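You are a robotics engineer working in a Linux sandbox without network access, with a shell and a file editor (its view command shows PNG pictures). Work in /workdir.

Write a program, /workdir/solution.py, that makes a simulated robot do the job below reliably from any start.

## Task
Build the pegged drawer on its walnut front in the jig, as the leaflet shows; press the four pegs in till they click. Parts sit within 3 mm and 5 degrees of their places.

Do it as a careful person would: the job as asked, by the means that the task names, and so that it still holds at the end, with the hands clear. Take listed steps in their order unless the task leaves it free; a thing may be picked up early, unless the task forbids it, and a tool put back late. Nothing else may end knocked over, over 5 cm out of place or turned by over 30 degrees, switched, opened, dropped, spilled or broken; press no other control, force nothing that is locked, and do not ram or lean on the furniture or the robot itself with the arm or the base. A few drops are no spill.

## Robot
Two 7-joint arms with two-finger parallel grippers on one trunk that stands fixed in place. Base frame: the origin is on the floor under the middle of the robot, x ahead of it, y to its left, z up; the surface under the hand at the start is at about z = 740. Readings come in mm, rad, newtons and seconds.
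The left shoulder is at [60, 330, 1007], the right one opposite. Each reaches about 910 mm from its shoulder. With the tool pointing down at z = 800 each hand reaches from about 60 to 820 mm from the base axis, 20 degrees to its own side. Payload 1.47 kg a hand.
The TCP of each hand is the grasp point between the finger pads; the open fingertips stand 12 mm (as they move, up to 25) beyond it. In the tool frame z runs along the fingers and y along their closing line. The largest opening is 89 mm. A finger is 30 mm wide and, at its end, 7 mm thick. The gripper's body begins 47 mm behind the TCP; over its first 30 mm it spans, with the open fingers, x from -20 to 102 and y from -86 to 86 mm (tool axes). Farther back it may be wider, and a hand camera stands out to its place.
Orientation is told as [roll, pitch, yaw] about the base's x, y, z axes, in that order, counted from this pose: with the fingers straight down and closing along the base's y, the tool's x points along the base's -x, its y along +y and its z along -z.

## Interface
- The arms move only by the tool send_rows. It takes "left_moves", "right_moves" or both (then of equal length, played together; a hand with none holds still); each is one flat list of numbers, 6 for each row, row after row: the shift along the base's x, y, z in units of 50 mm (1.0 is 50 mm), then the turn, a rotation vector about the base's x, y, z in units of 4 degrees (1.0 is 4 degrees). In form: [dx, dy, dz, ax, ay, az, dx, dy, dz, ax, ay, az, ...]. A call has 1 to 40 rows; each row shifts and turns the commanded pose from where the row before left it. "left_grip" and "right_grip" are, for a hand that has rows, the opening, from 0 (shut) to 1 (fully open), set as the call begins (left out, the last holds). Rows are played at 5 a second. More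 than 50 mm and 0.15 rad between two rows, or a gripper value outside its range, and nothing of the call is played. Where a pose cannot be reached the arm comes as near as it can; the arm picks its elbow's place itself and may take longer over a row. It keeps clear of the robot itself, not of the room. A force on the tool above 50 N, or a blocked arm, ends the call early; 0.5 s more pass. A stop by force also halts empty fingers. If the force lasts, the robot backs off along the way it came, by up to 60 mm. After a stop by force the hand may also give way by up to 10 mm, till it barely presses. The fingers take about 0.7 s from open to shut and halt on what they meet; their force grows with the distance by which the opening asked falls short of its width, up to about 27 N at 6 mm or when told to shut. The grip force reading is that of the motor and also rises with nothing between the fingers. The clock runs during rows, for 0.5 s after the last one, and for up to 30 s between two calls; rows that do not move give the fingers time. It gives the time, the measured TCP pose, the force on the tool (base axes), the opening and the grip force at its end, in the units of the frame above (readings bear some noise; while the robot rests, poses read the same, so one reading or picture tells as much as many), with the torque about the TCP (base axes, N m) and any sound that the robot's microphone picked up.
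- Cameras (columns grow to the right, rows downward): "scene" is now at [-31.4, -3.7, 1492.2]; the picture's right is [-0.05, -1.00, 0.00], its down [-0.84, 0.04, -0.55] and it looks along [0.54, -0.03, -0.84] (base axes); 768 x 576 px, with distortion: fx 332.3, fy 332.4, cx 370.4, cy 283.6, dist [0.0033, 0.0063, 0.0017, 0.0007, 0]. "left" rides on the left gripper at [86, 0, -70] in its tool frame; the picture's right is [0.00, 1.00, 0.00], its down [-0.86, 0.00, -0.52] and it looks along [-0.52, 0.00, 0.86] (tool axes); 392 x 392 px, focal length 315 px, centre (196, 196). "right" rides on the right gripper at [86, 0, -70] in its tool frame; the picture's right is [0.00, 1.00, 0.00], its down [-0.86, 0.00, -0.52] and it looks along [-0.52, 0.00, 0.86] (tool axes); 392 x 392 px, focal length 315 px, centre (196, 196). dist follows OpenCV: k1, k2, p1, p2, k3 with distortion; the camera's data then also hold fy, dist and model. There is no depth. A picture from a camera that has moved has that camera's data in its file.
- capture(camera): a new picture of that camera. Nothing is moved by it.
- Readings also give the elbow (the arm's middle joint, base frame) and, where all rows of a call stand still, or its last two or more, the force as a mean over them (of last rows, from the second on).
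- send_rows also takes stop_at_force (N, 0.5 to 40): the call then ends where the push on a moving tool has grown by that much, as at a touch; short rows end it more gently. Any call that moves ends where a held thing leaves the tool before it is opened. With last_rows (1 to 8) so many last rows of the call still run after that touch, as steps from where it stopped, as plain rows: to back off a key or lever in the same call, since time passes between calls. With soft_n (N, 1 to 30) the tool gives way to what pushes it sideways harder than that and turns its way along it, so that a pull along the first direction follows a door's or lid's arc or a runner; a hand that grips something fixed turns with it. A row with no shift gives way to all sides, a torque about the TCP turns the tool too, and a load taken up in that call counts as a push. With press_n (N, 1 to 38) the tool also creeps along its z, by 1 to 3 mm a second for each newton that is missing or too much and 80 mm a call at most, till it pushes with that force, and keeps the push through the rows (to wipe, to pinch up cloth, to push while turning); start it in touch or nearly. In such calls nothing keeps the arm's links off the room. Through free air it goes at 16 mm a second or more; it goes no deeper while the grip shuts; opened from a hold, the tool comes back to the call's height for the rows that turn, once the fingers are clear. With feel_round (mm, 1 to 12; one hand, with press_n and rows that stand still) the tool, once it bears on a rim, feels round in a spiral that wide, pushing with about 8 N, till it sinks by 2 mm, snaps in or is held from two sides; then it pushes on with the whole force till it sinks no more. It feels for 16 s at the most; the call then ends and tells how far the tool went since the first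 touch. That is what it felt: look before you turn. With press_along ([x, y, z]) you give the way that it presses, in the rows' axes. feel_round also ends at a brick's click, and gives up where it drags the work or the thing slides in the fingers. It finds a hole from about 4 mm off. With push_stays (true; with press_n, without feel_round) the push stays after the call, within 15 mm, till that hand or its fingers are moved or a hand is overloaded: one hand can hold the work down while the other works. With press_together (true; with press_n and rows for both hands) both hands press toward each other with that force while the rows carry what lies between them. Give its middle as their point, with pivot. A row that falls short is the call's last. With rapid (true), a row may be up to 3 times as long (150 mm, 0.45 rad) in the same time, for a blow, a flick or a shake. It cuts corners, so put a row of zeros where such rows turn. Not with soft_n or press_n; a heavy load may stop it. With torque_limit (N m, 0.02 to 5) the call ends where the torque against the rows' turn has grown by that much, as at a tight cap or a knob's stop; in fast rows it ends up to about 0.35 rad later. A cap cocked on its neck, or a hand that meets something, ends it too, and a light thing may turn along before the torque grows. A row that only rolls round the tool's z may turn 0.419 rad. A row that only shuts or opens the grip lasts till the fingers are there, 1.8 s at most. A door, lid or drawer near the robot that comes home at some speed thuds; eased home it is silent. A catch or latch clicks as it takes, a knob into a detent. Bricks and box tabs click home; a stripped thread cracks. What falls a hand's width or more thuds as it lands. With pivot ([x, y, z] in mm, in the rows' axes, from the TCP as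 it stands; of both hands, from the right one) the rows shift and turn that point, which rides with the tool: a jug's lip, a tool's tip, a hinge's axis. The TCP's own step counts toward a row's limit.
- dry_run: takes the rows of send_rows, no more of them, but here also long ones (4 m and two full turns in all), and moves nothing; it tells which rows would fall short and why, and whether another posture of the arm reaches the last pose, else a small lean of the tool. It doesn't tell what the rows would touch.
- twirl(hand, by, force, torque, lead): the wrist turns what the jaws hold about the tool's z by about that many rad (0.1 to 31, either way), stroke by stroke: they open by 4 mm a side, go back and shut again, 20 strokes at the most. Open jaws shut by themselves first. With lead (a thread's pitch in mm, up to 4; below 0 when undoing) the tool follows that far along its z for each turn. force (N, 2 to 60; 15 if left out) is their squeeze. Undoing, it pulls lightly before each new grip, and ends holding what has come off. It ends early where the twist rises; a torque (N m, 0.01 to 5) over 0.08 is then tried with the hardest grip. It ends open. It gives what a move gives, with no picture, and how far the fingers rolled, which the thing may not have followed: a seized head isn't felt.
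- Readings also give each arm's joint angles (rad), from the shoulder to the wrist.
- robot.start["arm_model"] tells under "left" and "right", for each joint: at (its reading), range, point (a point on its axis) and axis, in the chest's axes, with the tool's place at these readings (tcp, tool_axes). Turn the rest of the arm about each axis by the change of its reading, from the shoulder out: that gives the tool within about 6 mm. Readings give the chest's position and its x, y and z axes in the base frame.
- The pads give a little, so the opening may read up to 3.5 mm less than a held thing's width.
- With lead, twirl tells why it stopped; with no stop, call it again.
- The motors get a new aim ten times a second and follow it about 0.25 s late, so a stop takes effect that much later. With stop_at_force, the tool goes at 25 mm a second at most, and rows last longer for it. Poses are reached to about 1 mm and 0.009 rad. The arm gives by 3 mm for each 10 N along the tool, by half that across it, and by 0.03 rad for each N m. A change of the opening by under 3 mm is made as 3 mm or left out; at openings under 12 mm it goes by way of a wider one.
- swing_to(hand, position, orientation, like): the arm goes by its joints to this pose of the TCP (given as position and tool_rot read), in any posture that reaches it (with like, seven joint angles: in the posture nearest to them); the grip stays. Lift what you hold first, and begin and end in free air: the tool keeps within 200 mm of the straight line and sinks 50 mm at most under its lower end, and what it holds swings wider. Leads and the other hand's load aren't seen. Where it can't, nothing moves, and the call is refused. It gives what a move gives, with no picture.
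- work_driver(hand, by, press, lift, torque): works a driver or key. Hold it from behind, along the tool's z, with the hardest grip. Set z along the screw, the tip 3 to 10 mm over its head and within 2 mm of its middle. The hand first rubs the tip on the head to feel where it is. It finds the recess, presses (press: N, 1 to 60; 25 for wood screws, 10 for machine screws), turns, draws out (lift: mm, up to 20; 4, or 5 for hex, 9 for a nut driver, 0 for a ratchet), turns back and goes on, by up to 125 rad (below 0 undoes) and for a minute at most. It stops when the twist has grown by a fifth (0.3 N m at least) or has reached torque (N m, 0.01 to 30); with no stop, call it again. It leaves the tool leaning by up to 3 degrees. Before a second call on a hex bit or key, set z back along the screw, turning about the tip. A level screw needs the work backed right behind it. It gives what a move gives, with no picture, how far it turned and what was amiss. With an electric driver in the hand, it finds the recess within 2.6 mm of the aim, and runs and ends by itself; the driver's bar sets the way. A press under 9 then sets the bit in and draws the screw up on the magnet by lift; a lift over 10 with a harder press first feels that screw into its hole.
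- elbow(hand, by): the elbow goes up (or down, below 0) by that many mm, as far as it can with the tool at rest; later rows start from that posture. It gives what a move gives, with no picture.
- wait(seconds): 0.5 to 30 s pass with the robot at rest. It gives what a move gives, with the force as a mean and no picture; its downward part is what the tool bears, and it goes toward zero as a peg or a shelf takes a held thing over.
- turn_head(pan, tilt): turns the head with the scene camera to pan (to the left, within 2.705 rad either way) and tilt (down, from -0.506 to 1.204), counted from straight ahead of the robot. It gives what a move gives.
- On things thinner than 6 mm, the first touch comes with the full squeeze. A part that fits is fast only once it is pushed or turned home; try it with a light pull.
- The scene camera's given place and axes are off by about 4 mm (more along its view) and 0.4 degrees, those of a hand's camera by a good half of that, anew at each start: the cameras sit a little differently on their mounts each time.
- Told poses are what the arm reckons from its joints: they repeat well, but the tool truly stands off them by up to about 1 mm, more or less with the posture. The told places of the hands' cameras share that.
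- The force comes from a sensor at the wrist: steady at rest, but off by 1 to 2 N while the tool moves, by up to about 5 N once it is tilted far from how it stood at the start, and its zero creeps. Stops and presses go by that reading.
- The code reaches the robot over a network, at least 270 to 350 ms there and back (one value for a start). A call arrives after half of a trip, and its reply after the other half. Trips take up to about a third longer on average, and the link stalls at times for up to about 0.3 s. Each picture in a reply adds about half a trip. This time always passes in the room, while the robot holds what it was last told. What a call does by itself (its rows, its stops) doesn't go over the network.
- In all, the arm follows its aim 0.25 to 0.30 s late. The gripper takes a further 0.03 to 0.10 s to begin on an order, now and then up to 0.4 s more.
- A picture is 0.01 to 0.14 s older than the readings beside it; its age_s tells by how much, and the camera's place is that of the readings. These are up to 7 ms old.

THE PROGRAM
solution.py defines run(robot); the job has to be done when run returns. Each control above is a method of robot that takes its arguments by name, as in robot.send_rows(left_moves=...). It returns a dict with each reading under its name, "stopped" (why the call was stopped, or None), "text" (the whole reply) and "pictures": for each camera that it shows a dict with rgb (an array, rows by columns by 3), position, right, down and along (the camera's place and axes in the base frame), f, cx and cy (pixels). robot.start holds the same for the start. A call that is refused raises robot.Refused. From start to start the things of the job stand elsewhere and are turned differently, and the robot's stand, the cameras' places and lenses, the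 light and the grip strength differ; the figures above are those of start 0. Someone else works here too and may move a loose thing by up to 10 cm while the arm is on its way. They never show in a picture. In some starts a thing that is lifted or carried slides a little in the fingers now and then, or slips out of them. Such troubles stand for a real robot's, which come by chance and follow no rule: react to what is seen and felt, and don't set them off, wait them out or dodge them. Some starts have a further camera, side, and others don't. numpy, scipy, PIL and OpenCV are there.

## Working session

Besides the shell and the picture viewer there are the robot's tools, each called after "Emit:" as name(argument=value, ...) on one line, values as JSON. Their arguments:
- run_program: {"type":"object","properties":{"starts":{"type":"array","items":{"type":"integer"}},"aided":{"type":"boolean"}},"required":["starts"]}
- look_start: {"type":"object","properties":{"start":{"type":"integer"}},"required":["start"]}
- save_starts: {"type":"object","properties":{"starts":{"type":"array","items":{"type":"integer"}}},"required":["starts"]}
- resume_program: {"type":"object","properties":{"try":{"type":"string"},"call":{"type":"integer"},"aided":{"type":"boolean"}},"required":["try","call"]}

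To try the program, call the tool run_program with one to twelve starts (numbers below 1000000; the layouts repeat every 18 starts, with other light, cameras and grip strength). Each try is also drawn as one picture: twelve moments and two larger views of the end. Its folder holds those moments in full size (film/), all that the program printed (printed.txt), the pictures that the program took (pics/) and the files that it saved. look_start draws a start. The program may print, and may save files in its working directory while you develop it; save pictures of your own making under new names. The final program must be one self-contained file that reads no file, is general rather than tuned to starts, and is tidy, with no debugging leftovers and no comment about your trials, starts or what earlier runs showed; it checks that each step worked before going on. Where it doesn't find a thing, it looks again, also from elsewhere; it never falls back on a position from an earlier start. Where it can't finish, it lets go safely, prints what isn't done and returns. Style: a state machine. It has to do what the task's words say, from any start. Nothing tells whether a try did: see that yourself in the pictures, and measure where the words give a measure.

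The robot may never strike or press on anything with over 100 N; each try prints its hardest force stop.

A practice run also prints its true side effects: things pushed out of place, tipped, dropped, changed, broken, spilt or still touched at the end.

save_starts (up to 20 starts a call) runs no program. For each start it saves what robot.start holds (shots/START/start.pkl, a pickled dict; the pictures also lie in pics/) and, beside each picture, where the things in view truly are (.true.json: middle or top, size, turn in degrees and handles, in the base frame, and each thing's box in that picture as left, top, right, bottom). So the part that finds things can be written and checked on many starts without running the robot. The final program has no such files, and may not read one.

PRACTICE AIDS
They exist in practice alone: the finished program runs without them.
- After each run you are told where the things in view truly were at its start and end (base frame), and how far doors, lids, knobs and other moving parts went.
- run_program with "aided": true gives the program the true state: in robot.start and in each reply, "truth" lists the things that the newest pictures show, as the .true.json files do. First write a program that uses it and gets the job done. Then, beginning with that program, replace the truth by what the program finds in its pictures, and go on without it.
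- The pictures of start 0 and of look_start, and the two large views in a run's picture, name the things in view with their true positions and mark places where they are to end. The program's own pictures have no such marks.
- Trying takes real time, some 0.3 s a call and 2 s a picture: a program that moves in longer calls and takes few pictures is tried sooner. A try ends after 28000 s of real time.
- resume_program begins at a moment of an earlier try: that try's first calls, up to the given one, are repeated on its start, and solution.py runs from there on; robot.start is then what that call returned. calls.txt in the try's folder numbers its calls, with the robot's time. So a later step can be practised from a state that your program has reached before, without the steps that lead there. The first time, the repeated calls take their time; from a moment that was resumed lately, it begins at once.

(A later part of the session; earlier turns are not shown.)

```bash
cd /workdir && wc -l src/*.py && cat src/d_arm.py
```

```text
   294 src/a_geometry.py
   271 src/b_vision.py
   225 src/c_finding.py
   473 src/d_arm.py
   319 src/e_cell.py
   531 src/f_job.py
   126 src/g_run.py
  2239 total


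# ---------------------------------------------------------------- the arms

DOWN = np.diag([-1.0, 1.0, -1.0])
OPEN = 89.0
BEND, SIDEWAYS_GIVE = 0.18, 0.6     # about how far the fingertips go sideways for each newton along and across the tool


class Dropped(Trouble):
    """The held part has left the fingers."""


def tool_at(point, yaw, tilt=(0, 0, 0)):
    """The tool pointing down with that yaw, then tilted by a rotation vector."""
    return Pose(point, turn(tilt) @ turn(yaw * Z) @ DOWN)


def tilt_and_yaw(pose):
    tilt = turn_between(-Z, pose.R[:, 2])
    return tilt, heading(turn(-tilt) @ -pose.R[:, 0])


def eased(length):
    """Shares of a move that starts and ends gently, with no step longer than 1 / length."""
    count = int(np.ceil(max(1.0, 1.57 * length if length > 1 else 1.0)))
    return (1 - np.cos(np.pi * np.arange(1, count + 1) / count)) / 2


@functools.lru_cache
def gripper_points(width):
    """Points on the gripper's surface in the tool frame, closest together on the fingers."""
    boxes = np.reshape(gripper_boxes(width, tapered=False), (-1, 3, 2))
    return np.vstack([lattice(*box.T, 8 if box[2, 0] > -30 else 20) for box in boxes])


def clearance(points, bodies, radius=0.0):
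    """The least distance from the points, or from balls about them, to the bodies."""
    return min((body.distance(points) - radius).min() for body in bodies)


class Chain:
    """The kinematics of an arm."""

    def __init__(self, model, chest):
        self.rest = np.array(model['at'])
        self.limits = np.array(model['range'])
        self.points = chest(model['point'])
        self.axes = unit(np.array(model['axis']) @ chest.R.T)
        self.tool = chest @ Pose(model['tcp'], Rotation.from_matrix(np.array(model['tool_axes']).T).as_matrix())
        self.shoulder = self.points[0]
        self.length = norm(self.points[3] - self.shoulder) + norm(self.points[5] - self.points[3])

    def forward(self, joints):
        """The tool's pose and the joints' points and axes."""
        turns = Rotation.from_rotvec(self.axes * (joints - self.rest)[:, None]).as_matrix()
        R, p = np.eye(3), np.zeros(3)
        points, axes = np.empty((7, 3)), np.empty((7, 3))
        for i in range(7):
            points[i], axes[i] = R @ self.points[i] + p, R @ self.axes[i]
            R = R @ turns[i]
            p = points[i] - R @ self.points[i]
        return Pose(p, R) @ self.tool, points, axes

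    def spare(self, goal):
        """Roughly how much farther the arm could stretch at this pose."""
        along = goal.R[:, 2]
        way = goal.p - 247 * along - self.shoulder
        return self.length - np.hypot(way @ along, norm(np.cross(way, along)) - 76)

    def solve(self, goal, joints=None):
        """Joint angles for the pose, near the given ones or else with the elbow up; None if out of reach."""
        if self.spare(goal) < 8:
            return None
        fresh = joints is None
        if fresh:
            azimuth = np.radians(heading(goal.p - 247 * goal.R[:, 2] - self.shoulder))
            joints = np.array([azimuth * self.axes[0, 2], 0, 0, 1.5, 0, 1.4, 0])
            here = self.forward(joints)[0]
            joints[6] = np.radians(wrap(tilt_and_yaw(goal)[1] - tilt_and_yaw(here)[1])) * self.axes[6] @ -self.tool.R[:, 2]
        ease = np.array([1, 1, 0.15, 1, 1, 1, 1])
        for _ in range(25):
            pose, points, axes = self.forward(joints)
            shift, rotation = pose.way_to(goal)
            miss = np.concatenate([shift, 200 * np.radians(rotation)])
            if norm(miss) < 1:
                break
            slope = np.vstack([np.cross(axes, pose.p - points).T, 200 * axes.T])
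            change = ease * (slope.T @ np.linalg.solve(slope * ease @ slope.T + 100 * np.eye(6), miss))
            joints = joints + change / max(1, abs(change).max() / 0.5)
        else:
            return None
        if fresh:
            joints[6] = np.radians(wrap(np.degrees(joints[6])))
        within = (joints > self.limits[:, 0] + 0.08) & (joints < self.limits[:, 1] - 0.08)
        return joints if within.all() and joints[5] > 0.15 else None

    def strain(self, pose):
        """A cost for a pose that bends the arm to near its limits."""
        joints = self.solve(pose)
        if joints is None:
            return np.inf
        return 25 / self.spare(pose) + 3 * (abs(joints) - (9, 9, 0.5, 2.5, 1.2, 2.4, 2.5)).clip(0).sum() + 3 * max(0, 0.5 - joints[5])

    def links(self, joints):
        """The centres and radii of balls that cover the arm from the elbow to the gripper."""
        pose, points, _ = self.forward(joints)
        centres = np.vstack([np.linspace(points[3], points[5], 8), pose(np.outer((-180, -225, -270), Z))])
        return centres, np.array([60] * 8 + [48] * 3)


class Arm:
    """One arm with its gripper, its camera and the part that it holds."""

    def __init__(self, cell, name):
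        self.cell, self.name = cell, name
        start = cell.reading
        self.chain = Chain(start['arm_model'][name], Pose(start['chest position'], np.array(start['chest axes']).T))
        self.way = 1 if name == 'left' else -1
        self.home = tool_at(self.chain.shoulder + (90, 380 * self.way, 100), -100 * self.way)
        self.aim = self.pose()
        self.mount = Pose()
        self.view = View(start['pictures'][name])
        self.camera = self.aim.inverse() @ self.view.pose
        self.load = self.grasp = self.load_width = None
        self.yielding = False

    def read(self, key):
        return self.cell.reading[f'{self.name}_{key}']

    def pose(self):
        return Pose(self.read('position'), Rotation.from_euler('xyz', self.read('tool_rot')).as_matrix() @ DOWN)

    def joints(self):
        return np.array(self.read('joint angles'))

    def other(self):
        return self.cell.arms[self.cell.arms[0] is self]

    def hull(self, pose=None, width=None):
        """The gripper as bodies, the camera's housing last."""
        pose = pose or self.pose()
        return [Body(self.name, Block(box), pose) for box in gripper_boxes(self.read('width') if width is None else width)]

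    def bodies(self, pose=None, width=None):
        """The gripper and the arm as bodies, as they stand or as they would stand at a pose."""
        joints = self.joints() if pose is None else self.chain.solve(pose)
        centres, radii = self.chain.links(joints)
        upper = np.linspace(self.chain.shoulder, centres[0], 5)
        balls = zip([*centres, *upper], [*radii, *[75] * 5])
        return self.hull(pose, width) + [Body(self.name, Block(np.tile((-0.85 * r, 0.85 * r), 3)), Pose(c)) for c, r in balls]

    def obstacles(self):
        """All that this arm must not touch: the things on the table and the other arm."""
        return [body for body in self.cell.bodies() if body is not self.load] + self.cell.haze + self.other().bodies()

    def room(self, pose, width, obstacles, joints=None):
        """The clearance of the gripper and arm at a pose; negative if it is out of reach."""
        joints = self.chain.solve(pose, joints)
        if joints is None:
            return -100.0
        centres, radii = self.chain.links(joints)
        return min(clearance(pose(gripper_points(width)), obstacles), clearance(centres, obstacles, radii) + 10)

    def rows(self, poses):
        """The rows that lead along the poses, rounded as the robot rounds them, and the pose at their end."""
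        aim, rows = self.aim, []
        for pose in poses:
            shift, rotation = aim.way_to(pose)
            shift, rotation = np.round(shift, 1), np.degrees(np.round(np.radians(rotation), 3))
            rows += [float(value) for value in (*shift / 50, *rotation / 4)]
            aim = aim.turned(rotation) + shift
        return {f'{self.name}_moves': rows}, aim

    def send(self, poses, width=None, **options):
        """Play the poses as rows; tells whether the call was stopped."""
        if width is not None:
            options[f'{self.name}_grip'] = float(np.clip(width / OPEN, 0, 1))
        for first in range(0, len(poses), 40):
            rows, end = self.rows(poses[first:first + 40])
            self.cell.reading = self.cell.robot.send_rows(**rows, **options)
            stopped = self.cell.reading['stopped']
            self.aim = self.pose() if stopped else end
            if stopped:
                break
        note('send', self, stopped)
        if self.load is not None:
            self.load.pose = self.pose() @ self.grasp
            if self.read('width') < self.load_width - 2.5 or 'left the tool' in (stopped or ''):
                part, self.load = self.load, None
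                raise Dropped(f'the {part.name} slipped out of the fingers')
        return bool(stopped)

    def carrying(self, pose):
        """The tool pose that gives the load this pose."""
        return pose @ self.grasp.inverse()

    def open(self, width):
        self.load = None
        self.send([self.aim] * 2, width)

    def shut(self):
        """Shut the fingers and tell the opening at which they halt."""
        self.send([self.aim] * 3, 0)
        self.load_width = self.read('width')
        return self.load_width

    def hold(self, part):
        self.load, self.grasp = part, self.pose().inverse() @ part.pose

    def straight(self, goal, step):
        shift, rotation = self.aim.way_to(goal)
        return [self.aim.blend(goal, share) for share in eased(max(norm(shift) / step, norm(rotation) / min(step / 2, 7)))]

    def arrive(self, goal):
        """Check that the tool has come to the goal, and make up for a small miss."""
        if not self.pose().near(goal, 2, 0.8):
            self.aim = self.pose()
            if not self.aim.near(goal, 15, 6) or self.send(self.straight(goal, 5)) or not self.pose().near(goal, 3, 1.5):
                self.aim = self.pose()
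                raise Trouble(f'the {self.name} hand did not reach its place')

    def line(self, goal, step=15, width=None):
        """Go straight to the goal through free air."""
        if self.send(self.straight(goal, step), width):
            raise Trouble(f'the {self.name} hand was stopped on its way')
        self.arrive(goal)

    def settle(self, goal):
        """Come down onto a near goal in free air. The arm ignores tiny steps, so the last ones are large."""
        self.send(self.straight(goal + 5 * Z, 5) + [goal + 5 * Z, goal + 2.5 * Z, goal])
        self.aim = self.aim.blend(self.pose(), 0.35)

    def steps(self, goal, step=2.5):
        """Poses at even steps to the goal."""
        shift, rotation = self.aim.way_to(goal)
        count = max(1, int(max(norm(shift) / step, norm(rotation))))
        return [self.aim.blend(goal, (k + 1) / count) for k in range(count)]

    def feel(self, goal, force, step=2.5):
        """Go straight to the goal at a crawl; tells whether something was touched on the way."""
        return self.send(self.steps(goal, step), stop_at_force=force)

    def feel_round(self, radius, force):
        """Press down and feel in a spiral for a hole."""
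        self.send([self.aim] * 2, press_n=force, press_along=[0, 0, -1], feel_round=radius)
        note('felt', self.cell.reading['stopped'])
        self.aim = self.pose()

    def press(self, contact, forces, floor):
        """Press down with a point of the fingers, with each force in turn, till a snap is heard or it is below floor.

        Tells whether it snapped. The arm bends outward under the load; each stage steers against that,
        so as not to drag the work along.
        """
        start, unloaded = self.pose()(contact), np.array(self.read('wrist_force'))
        guess = BEND * level(heading(start - self.chain.shoulder))
        bend, steered = guess, np.zeros(3)

        def stage(force):
            nonlocal bend, steered
            self.send([self.aim + share * (-bend * force - steered) for share in (0.3, 0.6, 0.85, 1, 1)],
                      press_n=float(force), press_along=[0, 0, -1])
            steered, load = -bend * force, self.read('wrist_force') - unloaded
            drift = (self.pose()(contact) - start - steered - SIDEWAYS_GIVE * load) * (1, 1, 0)
            bend = (drift * load[2] + guess * 25) / (load[2] ** 2 + 25)
            note('press', force, self.pose()(contact) - start, load, bend, self.pose()(contact)[2] - floor, self.cell.reading.get('heard'))
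            return self.cell.reading.get('heard') is not None

        for force in forces:
            snapped = stage(force)
            if snapped or self.pose()(contact)[2] < floor:
                break
        for force in np.arange(force - 8, 2, -8):
            stage(force)
        stage(2)
        return snapped

    def leg(self, a, b, winding, curved, step):
        """Poses from a to b; winding adds whole turns of yaw, and a curved leg goes round the shoulder."""
        (tilt_a, yaw_a), (tilt_b, yaw_b) = tilt_and_yaw(a), tilt_and_yaw(b)
        yaw = wrap(yaw_b - yaw_a) + 360 * winding
        out_a, out_b = a.p - self.chain.shoulder, b.p - self.chain.shoulder
        swing = wrap(heading(out_b) - heading(out_a)) if curved else 0.0
        out_b = turn(-swing * Z) @ out_b
        length = norm(out_b - out_a) + np.radians(abs(swing)) * max(norm(out_a), norm(out_b))
        return [tool_at(self.chain.shoulder + turn(share * swing * Z) @ (out_a + share * (out_b - out_a)),
                        yaw_a + share * yaw, tilt_a + share * (tilt_b - tilt_a))
                for share in eased(max(length / step, (abs(yaw) + norm(tilt_b - tilt_a)) / 8))]

    def raised(self, pose, height):
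        """The pose lifted to that height and drawn toward the shoulder as far as the reach demands."""
        pose = pose + max(0.0, height - pose.p[2]) * Z
        for _ in range(30):
            if self.chain.spare(pose) < 15:
                pose = pose - 10 * level(heading(pose.p - self.chain.shoulder))
        return pose

    def clear(self, postures, poses, surface, margins):
        """Whether the tool's surface points and the links keep the two margins that each body has."""
        centres, radii = (np.concatenate(part) for part in zip(*map(self.chain.links, postures)))
        trail = np.array([pose(surface) for pose in poses])
        trail = np.concatenate([trail, (trail[1:] + trail[:-1]) / 2])
        middles, size = trail.mean(1), norm(surface - surface.mean(0)).max()
        return all(clearance(centres, [body], radii) >= link_margin
                   and body.distance(trail[body.distance(middles) < size + margin]).min(initial=np.inf) >= margin
                   for body, (margin, link_margin) in margins.items())

    def passable(self, poses, surface, margins):
        """Whether the arm can follow the poses and touches nothing on the way."""
        postures = [self.joints()]
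        for pose in poses:
            postures.append(self.chain.solve(pose, postures[-1]))
            if postures[-1] is None or abs(postures[-1] - postures[-2]).max() > 0.6:
                return False
        return self.clear(postures, poses, surface, margins)

    def surface(self, width=None):
        """Points on the gripper and on what it holds, in the tool frame."""
        points = gripper_points(self.read('width') if width is None else width)
        if self.load is None:
            return points
        return np.vstack([points, self.grasp(self.load.shape.skin(12))])

    def detours(self, start, goal):
        """Lists of poses to pass between start and goal: none, then over the top, then at random."""
        top = max(start.p[2], goal.p[2])
        yield []
        for height in [top, top + 40] + [height for height in (980, 1040, 1100, 1170) if height > top + 60]:
            yield [self.raised(start, height), self.raised(goal, height)]
        chance = np.random.default_rng(0)
        for _ in range(60):
            via = start.blend(goal, chance.random()).turned(chance.normal(0, (12, 12, 40))) + chance.normal((0, 0, 60), 70)
            first, last = (chance.choice([pose @ Pose(-reach * Z), pose + reach * Z])
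                           for pose, reach in zip((start, goal), chance.uniform(0, 120, 2)))
            yield [first, self.raised(via, TABLE + 100), last]

    def routes(self, start, goal, surface):
        """Paths from start to goal that keep clear of everything, the simplest first."""
        posture, wanted = self.chain.solve(goal), 10 if self.load is None else 18
        (here, radii), (there, _) = map(self.chain.links, (self.joints(), self.joints() if posture is None else posture))
        margins = {body: (min(wanted, clearance(start(surface), [body]) - 1.5, max(clearance(goal(surface), [body]) - 1.5, -3)),
                          min(0, clearance(here, [body], radii) - 10, max(clearance(there, [body], radii) - 10, -20)))
                   for body in self.obstacles()}
        if any(body.name == self.other().name and clearance(goal(surface), [body]) < 10 for body in margins):
            return
        step = 40 if self.load is None else 22
        for vias in self.detours(start, goal):
            marks = [start, *vias, goal]
            for curved, winding in itertools.product((False, True), (0, 1, -1)) if len(vias) < 3 else [(False, 0)]:
                main = len(vias) // 2
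                poses = [pose for k, (a, b) in enumerate(zip(marks, marks[1:])) if k == main or not a.near(b, 0.1, 0.1)
                         for pose in self.leg(a, b, winding * (k == main), curved and k == main, step)]
                if self.passable([start] + poses, surface, margins):
                    yield poses

    def glide(self, goal, width=None):
        """Go to the goal by rows, along a clear path that the robot confirms to be in reach."""
        if not self.pose().near(self.aim, 2, 0.8):
            self.aim = self.pose()
        for poses in itertools.islice(self.routes(self.aim, goal, self.surface(width)), 4):
            rows, _ = self.rows(poses[::-(len(poses) // 40 + 1)][::-1])
            if 'fall short' not in self.cell.robot.dry_run(**rows)['text']:
                if self.send(poses, width):
                    raise Trouble(f'the {self.name} hand was stopped on its way')
                return self.arrive(goal)
            note('dry run refused', self.name)
        if self.other().make_way():
            return self.glide(goal, width)
        note('stuck', self, goal)
        raise Trouble(f'the {self.name} hand has no clear way')

    def aloft(self, pose, joints):
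        """A pose above the given one from which the arm can swing over everything on the table, and its posture."""
        (tilt, yaw), obstacles = tilt_and_yaw(pose), self.obstacles()
        for aside, twist in itertools.product((0, 70, 140), (0, 25, -25, 50, -50, 80, -80)):
            above = self.raised(tool_at(pose.p + aside * self.way * Y, yaw + twist, tilt * min(1, 30 / max(norm(tilt), 1))), 1070)
            posture = self.chain.solve(above, joints)
            if posture is not None and abs(posture[6]) < 2.75 and self.room(above, self.read('width'), obstacles, joints) > 16:
                return above, posture
        return pose, joints

    def swing(self, goal, joints):
        """Go by the joints to a pose and posture, if the way is clear; tells whether it was."""
        postures = np.linspace(self.joints(), joints, 30)
        if not self.clear(postures, [self.chain.forward(q)[0] for q in postures], self.surface(), dict.fromkeys(self.obstacles(), (15, 0))):
            return False
        try:
            self.cell.reading = self.cell.robot.swing_to(
                hand=self.name, position=goal.p.tolist(), like=joints.tolist(),
                orientation=Rotation.from_matrix(goal.R @ DOWN).as_euler('xyz').tolist())
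        except self.cell.robot.Refused:
            return False
        self.aim = self.pose()
        note('swing', self, self.cell.reading['stopped'])
        return True

    def travel(self, goal, width=None):
        """Go to the goal by a clear way. Rows let the elbow sag, so an empty hand swings over long distances."""
        joints = self.chain.solve(goal)
        if joints is None:
            raise Trouble(f'the place is out of the {self.name} hand\'s reach')
        far = (abs(joints - self.joints()) > (0.45, 9, 0.45, 9, 1.2, 9, 2.2)).any() and not self.pose().near(goal, 100, 45)
        if far and self.load is None:
            if self.pose().p[2] < 1060:
                self.glide(self.aloft(self.pose(), self.joints())[0])
            if not self.swing(*self.aloft(goal, joints)) and self.other().make_way():
                self.swing(*self.aloft(goal, joints))
        if width is not None or not self.pose().near(goal, 2, 1):
            self.glide(goal, width)
        sag = self.chain.forward(joints)[1][3, 2] - self.chain.forward(self.joints())[1][3, 2]
        if sag > 6 and abs(self.joints()[2] - joints[2]) > 0.45:
            self.cell.reading = self.cell.robot.elbow(hand=self.name, by=float(sag))
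            note('swing', self, 'elbow %.0f' % sag)
            self.arrive(goal)

    def park(self):
        self.yielding = True
        try:
            self.travel(self.home)
        finally:
            self.yielding = False

    def make_way(self):
        """Park an idle hand for the sake of the other one; tells whether it moved."""
        if self.load or self.yielding or self.pose().near(self.home, 5, 5):
            return False
        note('makes way', self.name)
        self.park()
        return True

    def sight(self, pose, marks, screens):
        """The share of the marks that the camera sees from a tool pose, with the fingers open."""
        camera = pose @ self.camera
        local = camera.local(marks)
        framed = abs(local[:, :2]).max(1) < 0.56 * local[:, 2]
        return np.sum(in_sight(marks[framed], camera.p, screens + self.hull(pose, OPEN)[:-2])) / len(marks)

    def viewpoint(self, target, distance, cost, avoid=(), marks=None):
        """The tool pose of least cost(pose, direction to the camera) from which the camera sees the marks about a target.

        It keeps clear of the bodies in avoid too.
        """
        obstacles = self.obstacles() + list(avoid)
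        marks = np.array([target] if marks is None else marks)
        screens = [body for body in obstacles if body.distance(target) > -1 and body.name != 'path']
        tilts = [np.zeros(3)] + [size * level(way) for size in (15, 30, 45, 60, 72) for way in range(0, 360, 30)]
        options = []
        for tilt, yaw, farther in itertools.product(tilts, range(0, 360, 20), (1, 1.2, 1.5, 1.9)):
            pose = tool_at((0, 0, 0), yaw, tilt)
            pose = pose + (target - (pose @ self.camera)(np.array((0, -0.1, 1)) * distance * farther))
            if self.chain.spare(pose) > 12:
                options.append((cost(pose, unit(pose(self.camera.p) - target)) + norm(tilt) / 45 + 4 * (farther - 1), pose))
        best, least = None, np.inf
        for price, pose in sorted(options, key=lambda option: option[0])[:1500]:
            if price < least:
                price += self.chain.strain(pose)
            if price < least:
                share = self.sight(pose, marks, screens)
                price += 4 * (1 - share)
                if share >= 0.4 and price < least and self.room(pose, OPEN, obstacles) > 20:
                    best, least = pose, price
        if best is None:
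            raise Trouble(f'the {self.name} hand cannot get a view')
        return best

    def look(self):
        picture = self.cell.robot.capture(camera=self.name)['pictures'][self.name]
        note('picture', self.name, picture, self.cell)
        last, self.view = self.view, View(picture, self.mount, self.hull()[:-1] + self.other().bodies())
        if last and last.told.near(self.view.told, 70, 8):
            self.view.place(self.view.told, last.slack)
        return self.view
```

```bash
cd /workdir && cat src/f_job.py
```

```text
# ---------------------------------------------------------------- fitting the parts

class Grip:
    """A hold on a part. In the given frame the pads hold a point, the tool leans about its closing line,
    and the fingers' lowest corners reach that far below the point."""

    def __init__(self, cost, point, reach, yaw, lean, thickness, gap=10, frame=Pose()):
        pose = tool_at((0, 0, 0), yaw, lean * level(yaw + 90))
        across, _, along = -pose.R[2]
        inset = min(FINGER, reach / max(abs(across), 1e-6)) / 2
        pad = (np.sign(across) * (FINGER / 2 - inset), 0, fingertip(thickness) - (reach - inset * abs(across)) / along)
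        self.pose = frame @ (pose + (point - pose(pad)))
        self.cost, self.thickness, self.opening = cost, thickness, thickness + 2 * gap


def slant(tool):
    """A cost for not pointing straight down."""
    tilt = angle_between(tool.R[:, 2], -Z)
    return tilt / 45 + (tilt / 45) ** 2 if tilt < 70 else np.inf


DITHER = [(0, 0), (0, 0), (0, 0), (1, 1), (-1, -1), (-1, 1), (1, -1), (2, 0), (-2, 0), (0, 2), (0, -2), (0, 0)]


class Fitting:
    """The work of putting one part in its place."""

    lift = approach = None      # how far the part is lifted; from how far the fingers come
    hover = 30                  # how far over its place the part is first held
    spins = (0 * Z,)            # the turns that leave the part as it is
    lies = ()                   # the turns after which it can rest on the table
    holds = (0,)                # where along its length, from its middle, it may be held when it lies; the best first
    gap = 9                     # how far the open fingers then stand off it
    wobble = STANDING           # how far the part may be off where it stands
    heights = (0,)              # about how far over its place it may stick, and still be pressed home

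    def __init__(self, cell, part):
        self.cell, self.part = cell, part
        self.arm = self.grip = self.origin = self.watcher = self.post = None
        self.done = False
        self.setbacks = 0
        self.spoilt = []        # the arms and tool poses with which the part has been tried

    def burden(self, arm, poses, opening, limit):
        """A cost for holding the tool at the poses, or infinity if it is impossible or above the limit."""
        if min(map(arm.chain.spare, poses)) < 12:
            return np.inf
        strain = max(map(arm.chain.strain, poses))
        if strain >= limit:
            return np.inf
        obstacles = self.cell.things([self.part]) + [Body('table', self.cell.table.shape, Pose(Z))]
        room = min(arm.room(pose, opening, obstacles) for pose in poses)
        return strain + 2 / (room + 1) if room > -0.5 else np.inf

    def plan(self, places=None):
        """Choose the hand and the grip that can take the part and bring it to the places; tells whether there is one."""
        part, screens = self.part, self.cell.things([self.part])
        spins, places = [Pose(R=turn(spin)) for spin in self.spins], places or self.places()
        best, least, skin = None, np.inf, part.skin()
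        options = [(grip.cost + slant(part.pose @ grip.pose) + min(slant(places[0] @ spin @ grip.pose) for spin in spins), grip)
                   for grip in self.grips()]
        options = [(cost + norm(part.pose.p - arm.chain.shoulder) / 150, arm, grip) for cost, grip in options for arm in self.cell.arms]
        for cost, arm, grip in sorted(options, key=lambda option: option[0]):
            if cost >= least:
                break
            tool = part.pose @ grip.pose
            cost += 4 * sum(other is arm and tool.near(pose, 25, 35) for other, pose in self.spoilt)
            cost += self.burden(arm, [tool, tool @ Pose(-25 * Z), tool + self.lift * Z], grip.opening, least - cost)
            if cost < least:
                cost += 5 * max(0, 0.5 - arm.sight(tool @ Pose(-self.approach * Z), skin[norm(skin - tool.p) < 70], screens))
            for spin in spins if cost < least else ():
                tools = [place @ spin @ grip.pose for place in places]
                total = cost + norm(tool.way_to(tools[0])[1]) / 360
                total += self.burden(arm, tools, grip.opening, least - total) if slant(tools[0]) < np.inf else np.inf
                if total < least:
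                    best, least = (arm, grip, spin), total
        if best:
            self.arm, self.grip, spin = best
            part.pose, self.grip.pose = part.pose @ spin.inverse(), spin @ self.grip.pose
            note('plan', part.name, self.arm.name, least, self.grip.pose)
        return bool(best)

    def grips(self):
        """Grips across the part, from any face that is not turned down."""
        shape, pose, grips = self.part.shape, self.part.pose, []
        for along, up, way in itertools.product(range(3), range(3), (1, -1)):
            axes = np.eye(3)[along], np.cross(way * np.eye(3)[up], np.eye(3)[along]), way * np.eye(3)[up]
            length, width, height = abs(np.array(axes)) @ (shape.high - shape.low)
            if along != up and width < 75 and way * pose.R[2, up] > -0.3:
                frame, reach = Pose((shape.low + shape.high) / 2, np.array(axes).T), min(height / 2, 15)
                holds = self.holds if length > 100 else (0,)
                grips += [Grip(abs(hold - holds[0]) / 15 + 1 - way * pose.R[2, up], (hold, 0, height / 2 - reach), reach - 1.2,
                               yaw, lean, width, self.gap, frame)
                          for hold in holds for yaw in (0, 180) for lean in span(60, 7.5)]
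        return [grip for grip in grips if slant(pose @ grip.pose) < np.inf
                and shape.distance(grip.pose(gripper_points(grip.opening))).min() > 4]

    def plan_shift(self):
        """Plan to lay the part down where it can be taken for fitting; returns that pose, or None."""
        cell, part = self.cell, self.part
        others, spots = cell.things([part]), grid(cell.extent[0] + 40, cell.extent[1] - 40, 25)
        free = np.min([body.distance(spots + 5 * Z) for body in others], axis=0)
        costs = norm(spots - part.pose.p) / 200 + norm(spots - cell.front.pose.p) / 200 + 8 * np.exp(-free / (30 + part.size() / 2))
        for _ in range(5 if self.plan([part.pose]) else 0):
            spot = spots[costs.argmin()]
            costs[norm(spots - spot) < 80] = np.inf
            for lie, yaw in itertools.product(self.lies, (0, 90, -90, 180, 45, -45, 135, -135)):
                laid = Body(part.name, part.shape, placed(spot, yaw) @ Pose(R=turn(lie)))
                target = laid.pose = rested(laid) + (spot - laid.middle()) * (1, 1, 0)
                if cell.on_table(laid.skin()) and clearance(laid.skin(), others) > 15:
                    now, part.pose = part.pose, target
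                    handy, part.pose = self.plan(), now
                    if handy and self.plan([target, target + self.lift * Z]):
                        return target
        return None

    def nudge(self):
        """Push the part along the table with shut fingers, away from what keeps them from gripping it."""
        cell, part, options = self.cell, self.part, []
        others, skin, length = cell.things([part]), part.pose(part.shape.skin(4)), 35 + part.size() / 6
        for way in range(0, 360, 15):
            gaps = [clearance(skin + share * length * level(way), others) for share in np.linspace(0, 1, 9)]
            if min(gaps) > min(gaps[0], 3) - 1.5 and cell.on_table(skin + length * level(way), 25):
                frame = placed(np.append(part.middle()[:2], skin[:, 2].min() + 2), way)
                ahead, across, _ = frame.local(skin).T
                for twist, aside, lean in itertools.product((90, -90, 0, 180), (0, 0.6, -0.6), (0, 20, -20)):
                    half_width, half_depth = (FINGER / 2, 7) if twist % 180 else (7, FINGER / 2)
                    rear = ahead[abs(across - aside * half_width) < half_width].min() - half_depth - 4 - abs(lean) / 4
                    tool = Grip(0, frame((rear, aside * half_width, 0)), 0, way + twist, lean, 0).pose
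                    options += [(60 / (gaps[-1] + 5) + abs(aside) + half_depth / 8 + abs(lean) / 20 + norm(tool.p - arm.chain.shoulder) / 150,
                                 arm, [tool + 30 * Z, tool, tool + (length + 4) * level(way)]) for arm in cell.arms]
        self.arm, (above, start, end) = self.easiest(options, f'neither hand can get at the {part.name} as it lies')
        self.arm.travel(above, 0)
        if not self.arm.feel(start, 4, 4) or self.arm.pose().near(start, 2.5, 2):
            self.arm.feel(end, 8, 4)
        self.arm.line(self.arm.aim + 30 * Z + 3 * unit(start.p - end.p), 8)

    def easiest(self, options, excuse):
        """Of options (cost, arm, poses) for shut fingers, the arm and the poses of the best that is possible."""
        best, least = None, np.inf
        for cost, arm, poses in sorted(options, key=lambda option: option[0]):
            if cost < least:
                cost += self.burden(arm, poses, 0, least - cost)
            if cost < least:
                best, least = (arm, poses), cost
        if best is None:
            raise Trouble(excuse)
        return best

    def watch(self):
        """Put the other hand where its camera sees the joint while the part is brought to it."""
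        other, (points, cost, distance) = self.arm.other(), self.sight()
        if self.watcher is other and other.pose().near(self.post, 3, 2):
            return
        poses = self.places() + ([] if self.arm.load else [self.part.pose + self.lift * Z])
        ahead = [body for pose in poses for body in self.arm.bodies(pose @ self.grip.pose, self.grip.opening)]
        ahead += [Body('path', self.part.shape, pose) for pose in poses]
        marks = np.vstack([point + 12 * np.vstack([np.eye(3), -np.eye(3)[:2]]) + 3 * Z for point in points])
        self.watcher = None
        try:
            self.post = other.viewpoint(np.mean(points, axis=0), distance, cost, ahead, marks)
            other.travel(self.post, OPEN)
            self.watcher = other
        except Trouble as trouble:
            note('no watcher', trouble)
            other.park()

    def confirm(self, view):
        """Fit the part again where it waits to be taken; tells whether it is there, as far as the view can show that."""
        cell, part, before = self.cell, self.part, self.part.pose
        if len(outline(view, part, cell.things())[0]) < 25:
            return True
        if part.upright() and part.shape is not BACK:
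            cell.refit([view], part, 3, 1, self.wobble)
        else:
            cell.refit_lying([view], part, 4)
        return part.pose.near(before, 8, 12) and cell.credible([view], part, 0.45 if part.shape is PEG else 0.62)

    def find_in_stand(self, stand, slot):
        """Look for the part in its stand, and else all over the table."""
        last, self.part.pose = self.part.pose, stand.pose @ slot
        if not (last and last.near(self.part.pose, 90, 180) and self.confirm(self.cell.view_stand(stand))):
            self.part.pose = last
            self.cell.locate(self.part)

    def found_in_place(self):
        """Look whether a part that has left the fingers near its place has gone in there."""
        cell, part, last, place = self.cell, self.part, self.part.pose, self.place()
        if not (self.origin and last and norm((last.p - place.p)[:2]) < 40):
            return False
        part.pose, fits = place + max(self.heights) * Z, []
        views = cell.look_round(place(part.shape.high * Z), 150 + 0.6 * part.size())
        for height in self.heights if views else ():
            part.pose = place + height * Z
            search(views, [part], cell.things(), part.pose, {2: (2 + np.ptp(self.heights) / len(self.heights) / 1.5, 0.7)})
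            adjust(views, {part: (part.pose, STANDING)}, cell.things())
            above = np.clip(part.pose.p[2] - place.p[2], 0, 1.15 * max(self.heights))
            if part.pose.near(place + above * Z, 2.5, 3) and cell.credible(views, part, 0.55):
                fits.append((support(views, part, cell.things()), part.pose))
        part.pose = max(fits, key=lambda fit: fit[0])[1] if fits else last
        note('in place', part.name, [round(fit[0]) for fit in fits], place.inverse() @ part.pose)
        return bool(fits)

    def take(self):
        """Grip the part as planned, after a last look at it from just above, and lift it."""
        arm, part, grip = self.arm, self.part, self.grip
        approach = grip.pose @ Pose(-self.approach * Z)
        self.spoilt.append((arm, part.pose @ grip.pose))
        arm.travel(part.pose @ approach, grip.opening)
        if not self.confirm(arm.look()):
            raise Trouble(f'the {part.name} is not where it was')
        self.origin, goal = part.pose, part.pose @ grip.pose
        arm.line(part.pose @ approach)
        blocked = arm.feel(goal, 6, 4) and not arm.pose().near(goal, 2.5, 2)
        if blocked or abs(arm.shut() - grip.thickness + 0.3) > 2:
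            self.let_go()
            raise Trouble(f'the fingers missed the {part.name}')
        tool = arm.pose()
        part.pose = tool @ Pose((goal.local(tool.p) * (-1, 0, -1))) @ grip.pose.inverse()
        arm.hold(part)
        arm.line(tool + self.lift * Z, 8)

    def measure(self, key, slid=False):
        """See how the part sits in the fingers, most exactly near its key point."""
        self.cell.measure(self.arm, self.partners(), self.watcher, self.part.pose(key), slid)

    def bring(self, pose, key):
        """Carry the part over the pose given by the function, see how it hangs, and come down to just above."""
        arm = self.arm
        arm.travel(arm.carrying(pose() + self.hover * Z))
        self.watch()
        self.measure(key, slid=True)
        if norm((self.part.pose(key) - pose()(key))[:2]) > 4:
            arm.line(arm.carrying(pose() + 0.6 * self.hover * Z), 8)
        arm.settle(arm.carrying(pose() + 4 * Z))
        self.measure(key)

    def enter(self, pose, key, depth, dither=(0.3, 0.3)):
        """Lower the key point by depth below the pose where it meets the rim; if it catches, lift, aim anew and retry."""
        arm = self.arm
        for offset in DITHER:
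            shift = self.cell.front.pose.R @ np.append(np.multiply(offset, dither), 0)
            arm.settle(arm.carrying(pose() + shift + 2.5 * Z))
            arm.send(arm.steps(arm.carrying(pose() + shift - depth * Z)))
            self.measure(key)
            miss = self.part.pose(key) - pose()(key)
            note('enter', self.part.name, miss, arm.read('wrist_force'))
            if miss[2] < -0.55 * depth:
                return
            arm.send(arm.steps(arm.aim + (depth + 2.5) * Z))
            self.measure(key)
        raise Trouble(f'the {self.part.name} does not go in')

    def let_go(self):
        arm = self.arm
        arm.open(self.grip.opening)
        arm.line(arm.pose() @ Pose(-self.approach * Z), 10)

    def put_down(self, pose):
        """Set the held part down softly at that pose, and let go."""
        arm = self.arm
        arm.travel(arm.carrying(pose + self.lift * Z))
        arm.feel(arm.carrying(pose - 2 * Z), 4)
        self.let_go()

    def push(self, top, home, forces):
        """Press a point down with shut fingers toward the height home; tells whether it snapped or got there."""
        options = []
        for arm, lean, twist in itertools.product(self.cell.arms, (0, 10, -10, 20, -20), span(180, 30)):
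            tool = Grip(0, top, 0, tilt_and_yaw(arm.pose())[1] + twist, lean, 0).pose
            options.append((abs(lean) / 5 + abs(twist) / 90 + 5 * (arm is not self.arm), arm, [tool + 15 * Z, tool + (home - top[2]) * Z]))
        arm, (above, _) = self.easiest(options, f'neither hand can get at the {self.part.name} to press it')
        pose = above - 15 * Z
        arm.travel(above, 0)
        snapped, left = False, -np.inf
        if arm.feel(pose + (home - top[2] - 6) * Z, 4, 3):
            snapped, left = arm.press(pose.local(top), forces, home - 3), arm.pose()(pose.local(top))[2] - home
        arm.send(arm.straight(arm.aim + 30 * Z, 10))
        arm.aim = arm.pose()
        note('pushed', self.part.name, snapped, left)
        return -4 < left < (2.5 if snapped else self.proud)

    def press(self):
        """Most parts need no pressing."""

    def sits(self):
        """Whether the hands' cameras show the part in its place; the parts that it joins are measured with it."""
        cell, part = self.cell, self.part
        views = [arm.look() for arm in cell.arms if not arm.pose().near(arm.home, 5, 5)]
        part.pose = self.place()
        adjust(views, {body: (body.pose, FIXED if body is cell.front else STANDING) for body in [part, *self.partners()]}, cell.things())
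        note('fitted', cell, views)
        note('sits', part.name, self.place().inverse() @ part.pose)
        return part.pose.near(self.place(), 2.5, 3) and cell.credible(views, part, 0.5)


class SideFitting(Fitting):
    lift, approach = 55, 55
    lies, holds = (90 * X, -90 * X), (45, 60, 30, 15, 0)

    def __init__(self, cell, way):
        super().__init__(cell, cell.sides[way])
        self.way = way

    def place(self):
        return self.cell.front.pose @ Pose((5, self.way * PITCH, -HOUSING_DEPTH))

    def places(self):
        return [self.place(), self.place() + (HOUSING_DEPTH + self.hover) * Z]

    def partners(self):
        return [self.cell.front]

    def find(self):
        self.find_in_stand(self.cell.side_stand, SIDE_SLOTS[self.way])

    def grips(self):
        deep = [Grip(-2, (0, 0, SHOULDER - 25), 15, yaw, lean, 15) for yaw in (0, 180) for lean in span(40, 10)]
        return deep + super().grips()

    def sight(self):
        return [self.place()(HOUSING_DEPTH * Z)], from_direction(raised_direction(125 * self.arm.other().way, 36)), 190

    def seat(self):
        arm, foot = self.arm, np.zeros(3)
        self.bring(lambda: self.place() + HOUSING_DEPTH * Z, foot)
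        arm.settle(arm.carrying(self.place() + (HOUSING_DEPTH + 3) * Z))
        arm.feel(arm.carrying(self.place() - 2 * Z), 5)
        if self.part.pose.p[2] > self.place().p[2] + 3:
            arm.feel_round(3, 10)
        self.measure(foot)
        note('side', self.place().inverse() @ self.part.pose)
        if self.part.pose.p[2] > self.place().p[2] + 2.5:
            raise Trouble(f'the {self.part.name} does not go into its housing')
        self.let_go()


class BackFitting(Fitting):
    lift, approach = 30, 45
    lies, holds = (0 * X, 90 * X, -90 * X), (0, 10, -10, 20, -20, 30, -30, 45, -45, 60, -60)

    def __init__(self, cell):
        super().__init__(cell, cell.back)

    def shoulder(self, way):
        """The point of a side that the middle of the back's housing comes to rest on."""
        return self.cell.sides[way].pose((-8, 0, SHOULDER))

    def place(self):
        left, right = self.shoulder(1), self.shoulder(-1)
        return placed((left + right) / 2 + 10 * Z, heading(left - right) - 90)

    def places(self):
        return [self.place(), self.place() + (5 + self.hover) * Z]

    def partners(self):
        return [self.cell.front, *self.cell.sides.values()]

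    def find(self):
        if self.setbacks or not self.part.pose:
            self.cell.locate(self.part)

    def sight(self):
        return [self.place()((-35, way * PITCH, -10)) for way in (1, -1)], from_direction(raised_direction(180, 35)), 260

    def seat(self):
        """One housing goes onto its side first; that end then steers the other."""
        arm, first = self.arm, self.arm.other().way
        short = -1.5 * self.cell.front.pose.R[:, 0]

        def key(way):
            return np.array([0, way * PITCH, -15])

        def entry(way, roll):
            pose = self.place().turned(self.cell.front.pose.R @ (-first * roll, 0, 0))
            return pose + (self.shoulder(way) + short - pose(key(way)))

        self.bring(lambda: entry(first, 2.0), key(first))
        self.enter(lambda: entry(first, 2.0), key(first), 3.5, (0, 0.3))
        for offset in DITHER:
            shift = 0.3 * offset[1] * self.cell.front.pose.R[:, 1]
            arm.send(arm.steps(arm.carrying(entry(-first, 1.7) + shift + 2.5 * Z)))
            arm.send(arm.steps(arm.carrying(entry(-first, 0) + shift - 3.8 * Z), 1.5))
            self.measure(key(-first))
            miss = self.part.pose(key(-first)) - self.shoulder(-first)
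            note('second end', miss, self.part.pose(key(first)) - self.shoulder(first), arm.read('wrist_force'))
            if miss[2] < -2:
                break
        else:
            raise Trouble('the back does not go onto the second side')
        arm.send(arm.steps(arm.carrying(self.place() + 1.2 * Z)))
        arm.send(arm.steps(arm.carrying(self.place() - 1 * Z)))
        self.measure(np.zeros(3))
        self.let_go()


class PegFitting(Fitting):
    lift, approach, hover = 40, 30, 20
    spins = [spin * Z for spin in range(0, 360, 30)]
    lies, heights, gap = (90 * Y,), (0, 7, 14, 21), 6.5
    wobble = np.array([1, 1, 0.4, 1, 1, 0.01])
    proud = 0.3

    def __init__(self, cell, peg, way, row):
        super().__init__(cell, peg)
        self.way, self.row = way, row

    def mouth(self):
        return self.cell.back.pose @ Pose((self.row + 3, self.way * PITCH, 0))

    def place(self):
        return self.mouth() @ Pose(-PEG_SHANK * Z)

    def places(self):
        return [self.mouth() - 8 * Z, self.mouth() + self.hover * Z]

    def partners(self):
        return [self.cell.front, *self.cell.sides.values(), self.cell.back]

    def find(self):
        """Take the pegs of the rack first; they are all alike."""
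        cell = self.cell
        last, loose = self.part.pose, [self.part] + [peg for peg in cell.pegs if peg is not self.part and not peg.rest]
        for peg in loose:
            peg.pose = None
        view = cell.view_stand(cell.rack)
        poses = [cell.rack.pose @ slot for slot in RACK_SLOTS[::-self.way]]
        poses = [pose for pose in poses if colouring([view], Body('peg', PEG, pose), cell.things())[0] > 0.4]
        for peg, pose in zip(loose, poses):
            peg.pose = pose
        if not poses:
            self.part.pose = last
            cell.locate(self.part)

    def grips(self):
        pose, head = self.part.pose, np.array([0, 0, 33])
        if self.part.upright():
            return [Grip(0, head, 6.7, yaw, lean, 13, self.gap) for yaw in range(0, 360, 30) for lean in span(30, 15)]
        frame, reach = pose.inverse() @ placed(pose(head), heading(pose.R[:, 2])), min(5.8, pose(head)[2] - TABLE - 1.3)
        return [Grip(0, 0 * Z, reach, yaw, lean, 13, self.gap, frame) for yaw in (0, 180) for lean in span(60, 10)]

    def sight(self):
        closing = (self.mouth() @ self.grip.pose).R[:, 1]

        def cost(pose, direction):
            return abs(angle_between(direction, Z) - 60) / 15 + abs(abs(wrap(2 * (heading(direction) - heading(closing)))) / 2 - 55) / 25
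        return [self.mouth().p], cost, 170

    def seat(self):
        self.bring(self.mouth, np.zeros(3))
        self.enter(self.mouth, np.zeros(3), 4)
        room = self.arm.carrying(self.mouth())(gripper_points(13))[:, 2].min() - self.mouth().p[2]
        self.arm.feel(self.arm.carrying(self.mouth() - np.clip(room - 2, 7, 14) * Z), 5)
        self.let_go()

    def press(self):
        top = self.mouth()((self.mouth().local(self.part.pose.p)[2] + PEG_LENGTH) * Z)
        if not self.push(top, self.place()(PEG_LENGTH * Z)[2], range(8, 39, 5)):
            raise Trouble('the peg does not click home')


class BottomFitting(Fitting):
    lift, approach = 45, 50
    spins = (0 * Z, 180 * Z, 180 * X, 180 * Y)
    holds, gap, heights = (0, 20, -20, 40, -40, 60, -60, 75, -75), 10, range(0, 161, 32)
    wobble = STANDING * (1, 1, 1, 0.3, 3, 1)
    proud = 2.5

    def __init__(self, cell):
        super().__init__(cell, cell.bottom)

    def place(self):
        return self.cell.front.pose @ Pose((29, 0, 83))

    def slot(self, way):
        """The middle of a groove's mouth, as deep in as the bottom reaches."""
        return self.cell.sides[way].pose((24, -2 * way, 171))

    def rim(self):
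        left, right = self.slot(1), self.slot(-1)
        return placed((left + right) / 2 + 89 * Z, heading(left - right) - 90)

    def places(self):
        return [self.rim(), self.rim() + (self.hover + 5) * Z, self.place() + 35 * Z]

    def partners(self):
        return [self.cell.front, *self.cell.sides.values(), self.cell.back]

    def find(self):
        self.find_in_stand(self.cell.bottom_stand, BOTTOM_SLOT)

    def sight(self):
        way = self.arm.other().way
        return [self.slot(way)], from_direction(raised_direction(135 * way, 40)), 200

    def seat(self):
        """One corner goes into its groove first, then the other; the bottom slides the last bit by itself."""
        arm, first = self.arm, self.arm.other().way

        def key(way):
            return np.array([0, way * 105.5, -89])

        def entry():
            pose = self.rim().turned(self.cell.front.pose.R @ (-first * 2.0, 0, 0))
            return pose + (self.slot(first) - first * 1.0 * self.cell.front.pose.R[:, 1] - pose(key(first)))

        self.bring(entry, key(first))
        self.enter(entry, key(first), 4, (0.3, 0))
        for offset in DITHER:
            shift = 0.3 * offset[0] * self.cell.front.pose.R[:, 0]
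            touched = arm.feel(arm.carrying(self.rim() + shift - 7 * Z), 4)
            self.measure(key(-first))
            miss = self.part.pose(key(-first)) - self.slot(-first)
            note('second corner', touched, miss, self.part.pose(key(first)) - self.slot(first))
            if miss[2] < -5:
                break
            arm.line(arm.carrying(entry() - 4 * Z), 3)
        else:
            raise Trouble('the bottom does not go into the second groove')
        arm.feel(arm.carrying(self.place() + 28 * Z), 6, 4)
        self.measure(np.zeros(3))
        if self.part.pose.p[2] > self.place().p[2] + 50:
            raise Trouble('the bottom sticks in the grooves')
        self.let_go()

    def press(self):
        top = self.place()(89 * Z)
        if not self.push(top + (self.part.pose.p[2] - self.place().p[2]) * Z, top[2], (6, 11)):
            raise Trouble('the bottom does not go all the way down')
```

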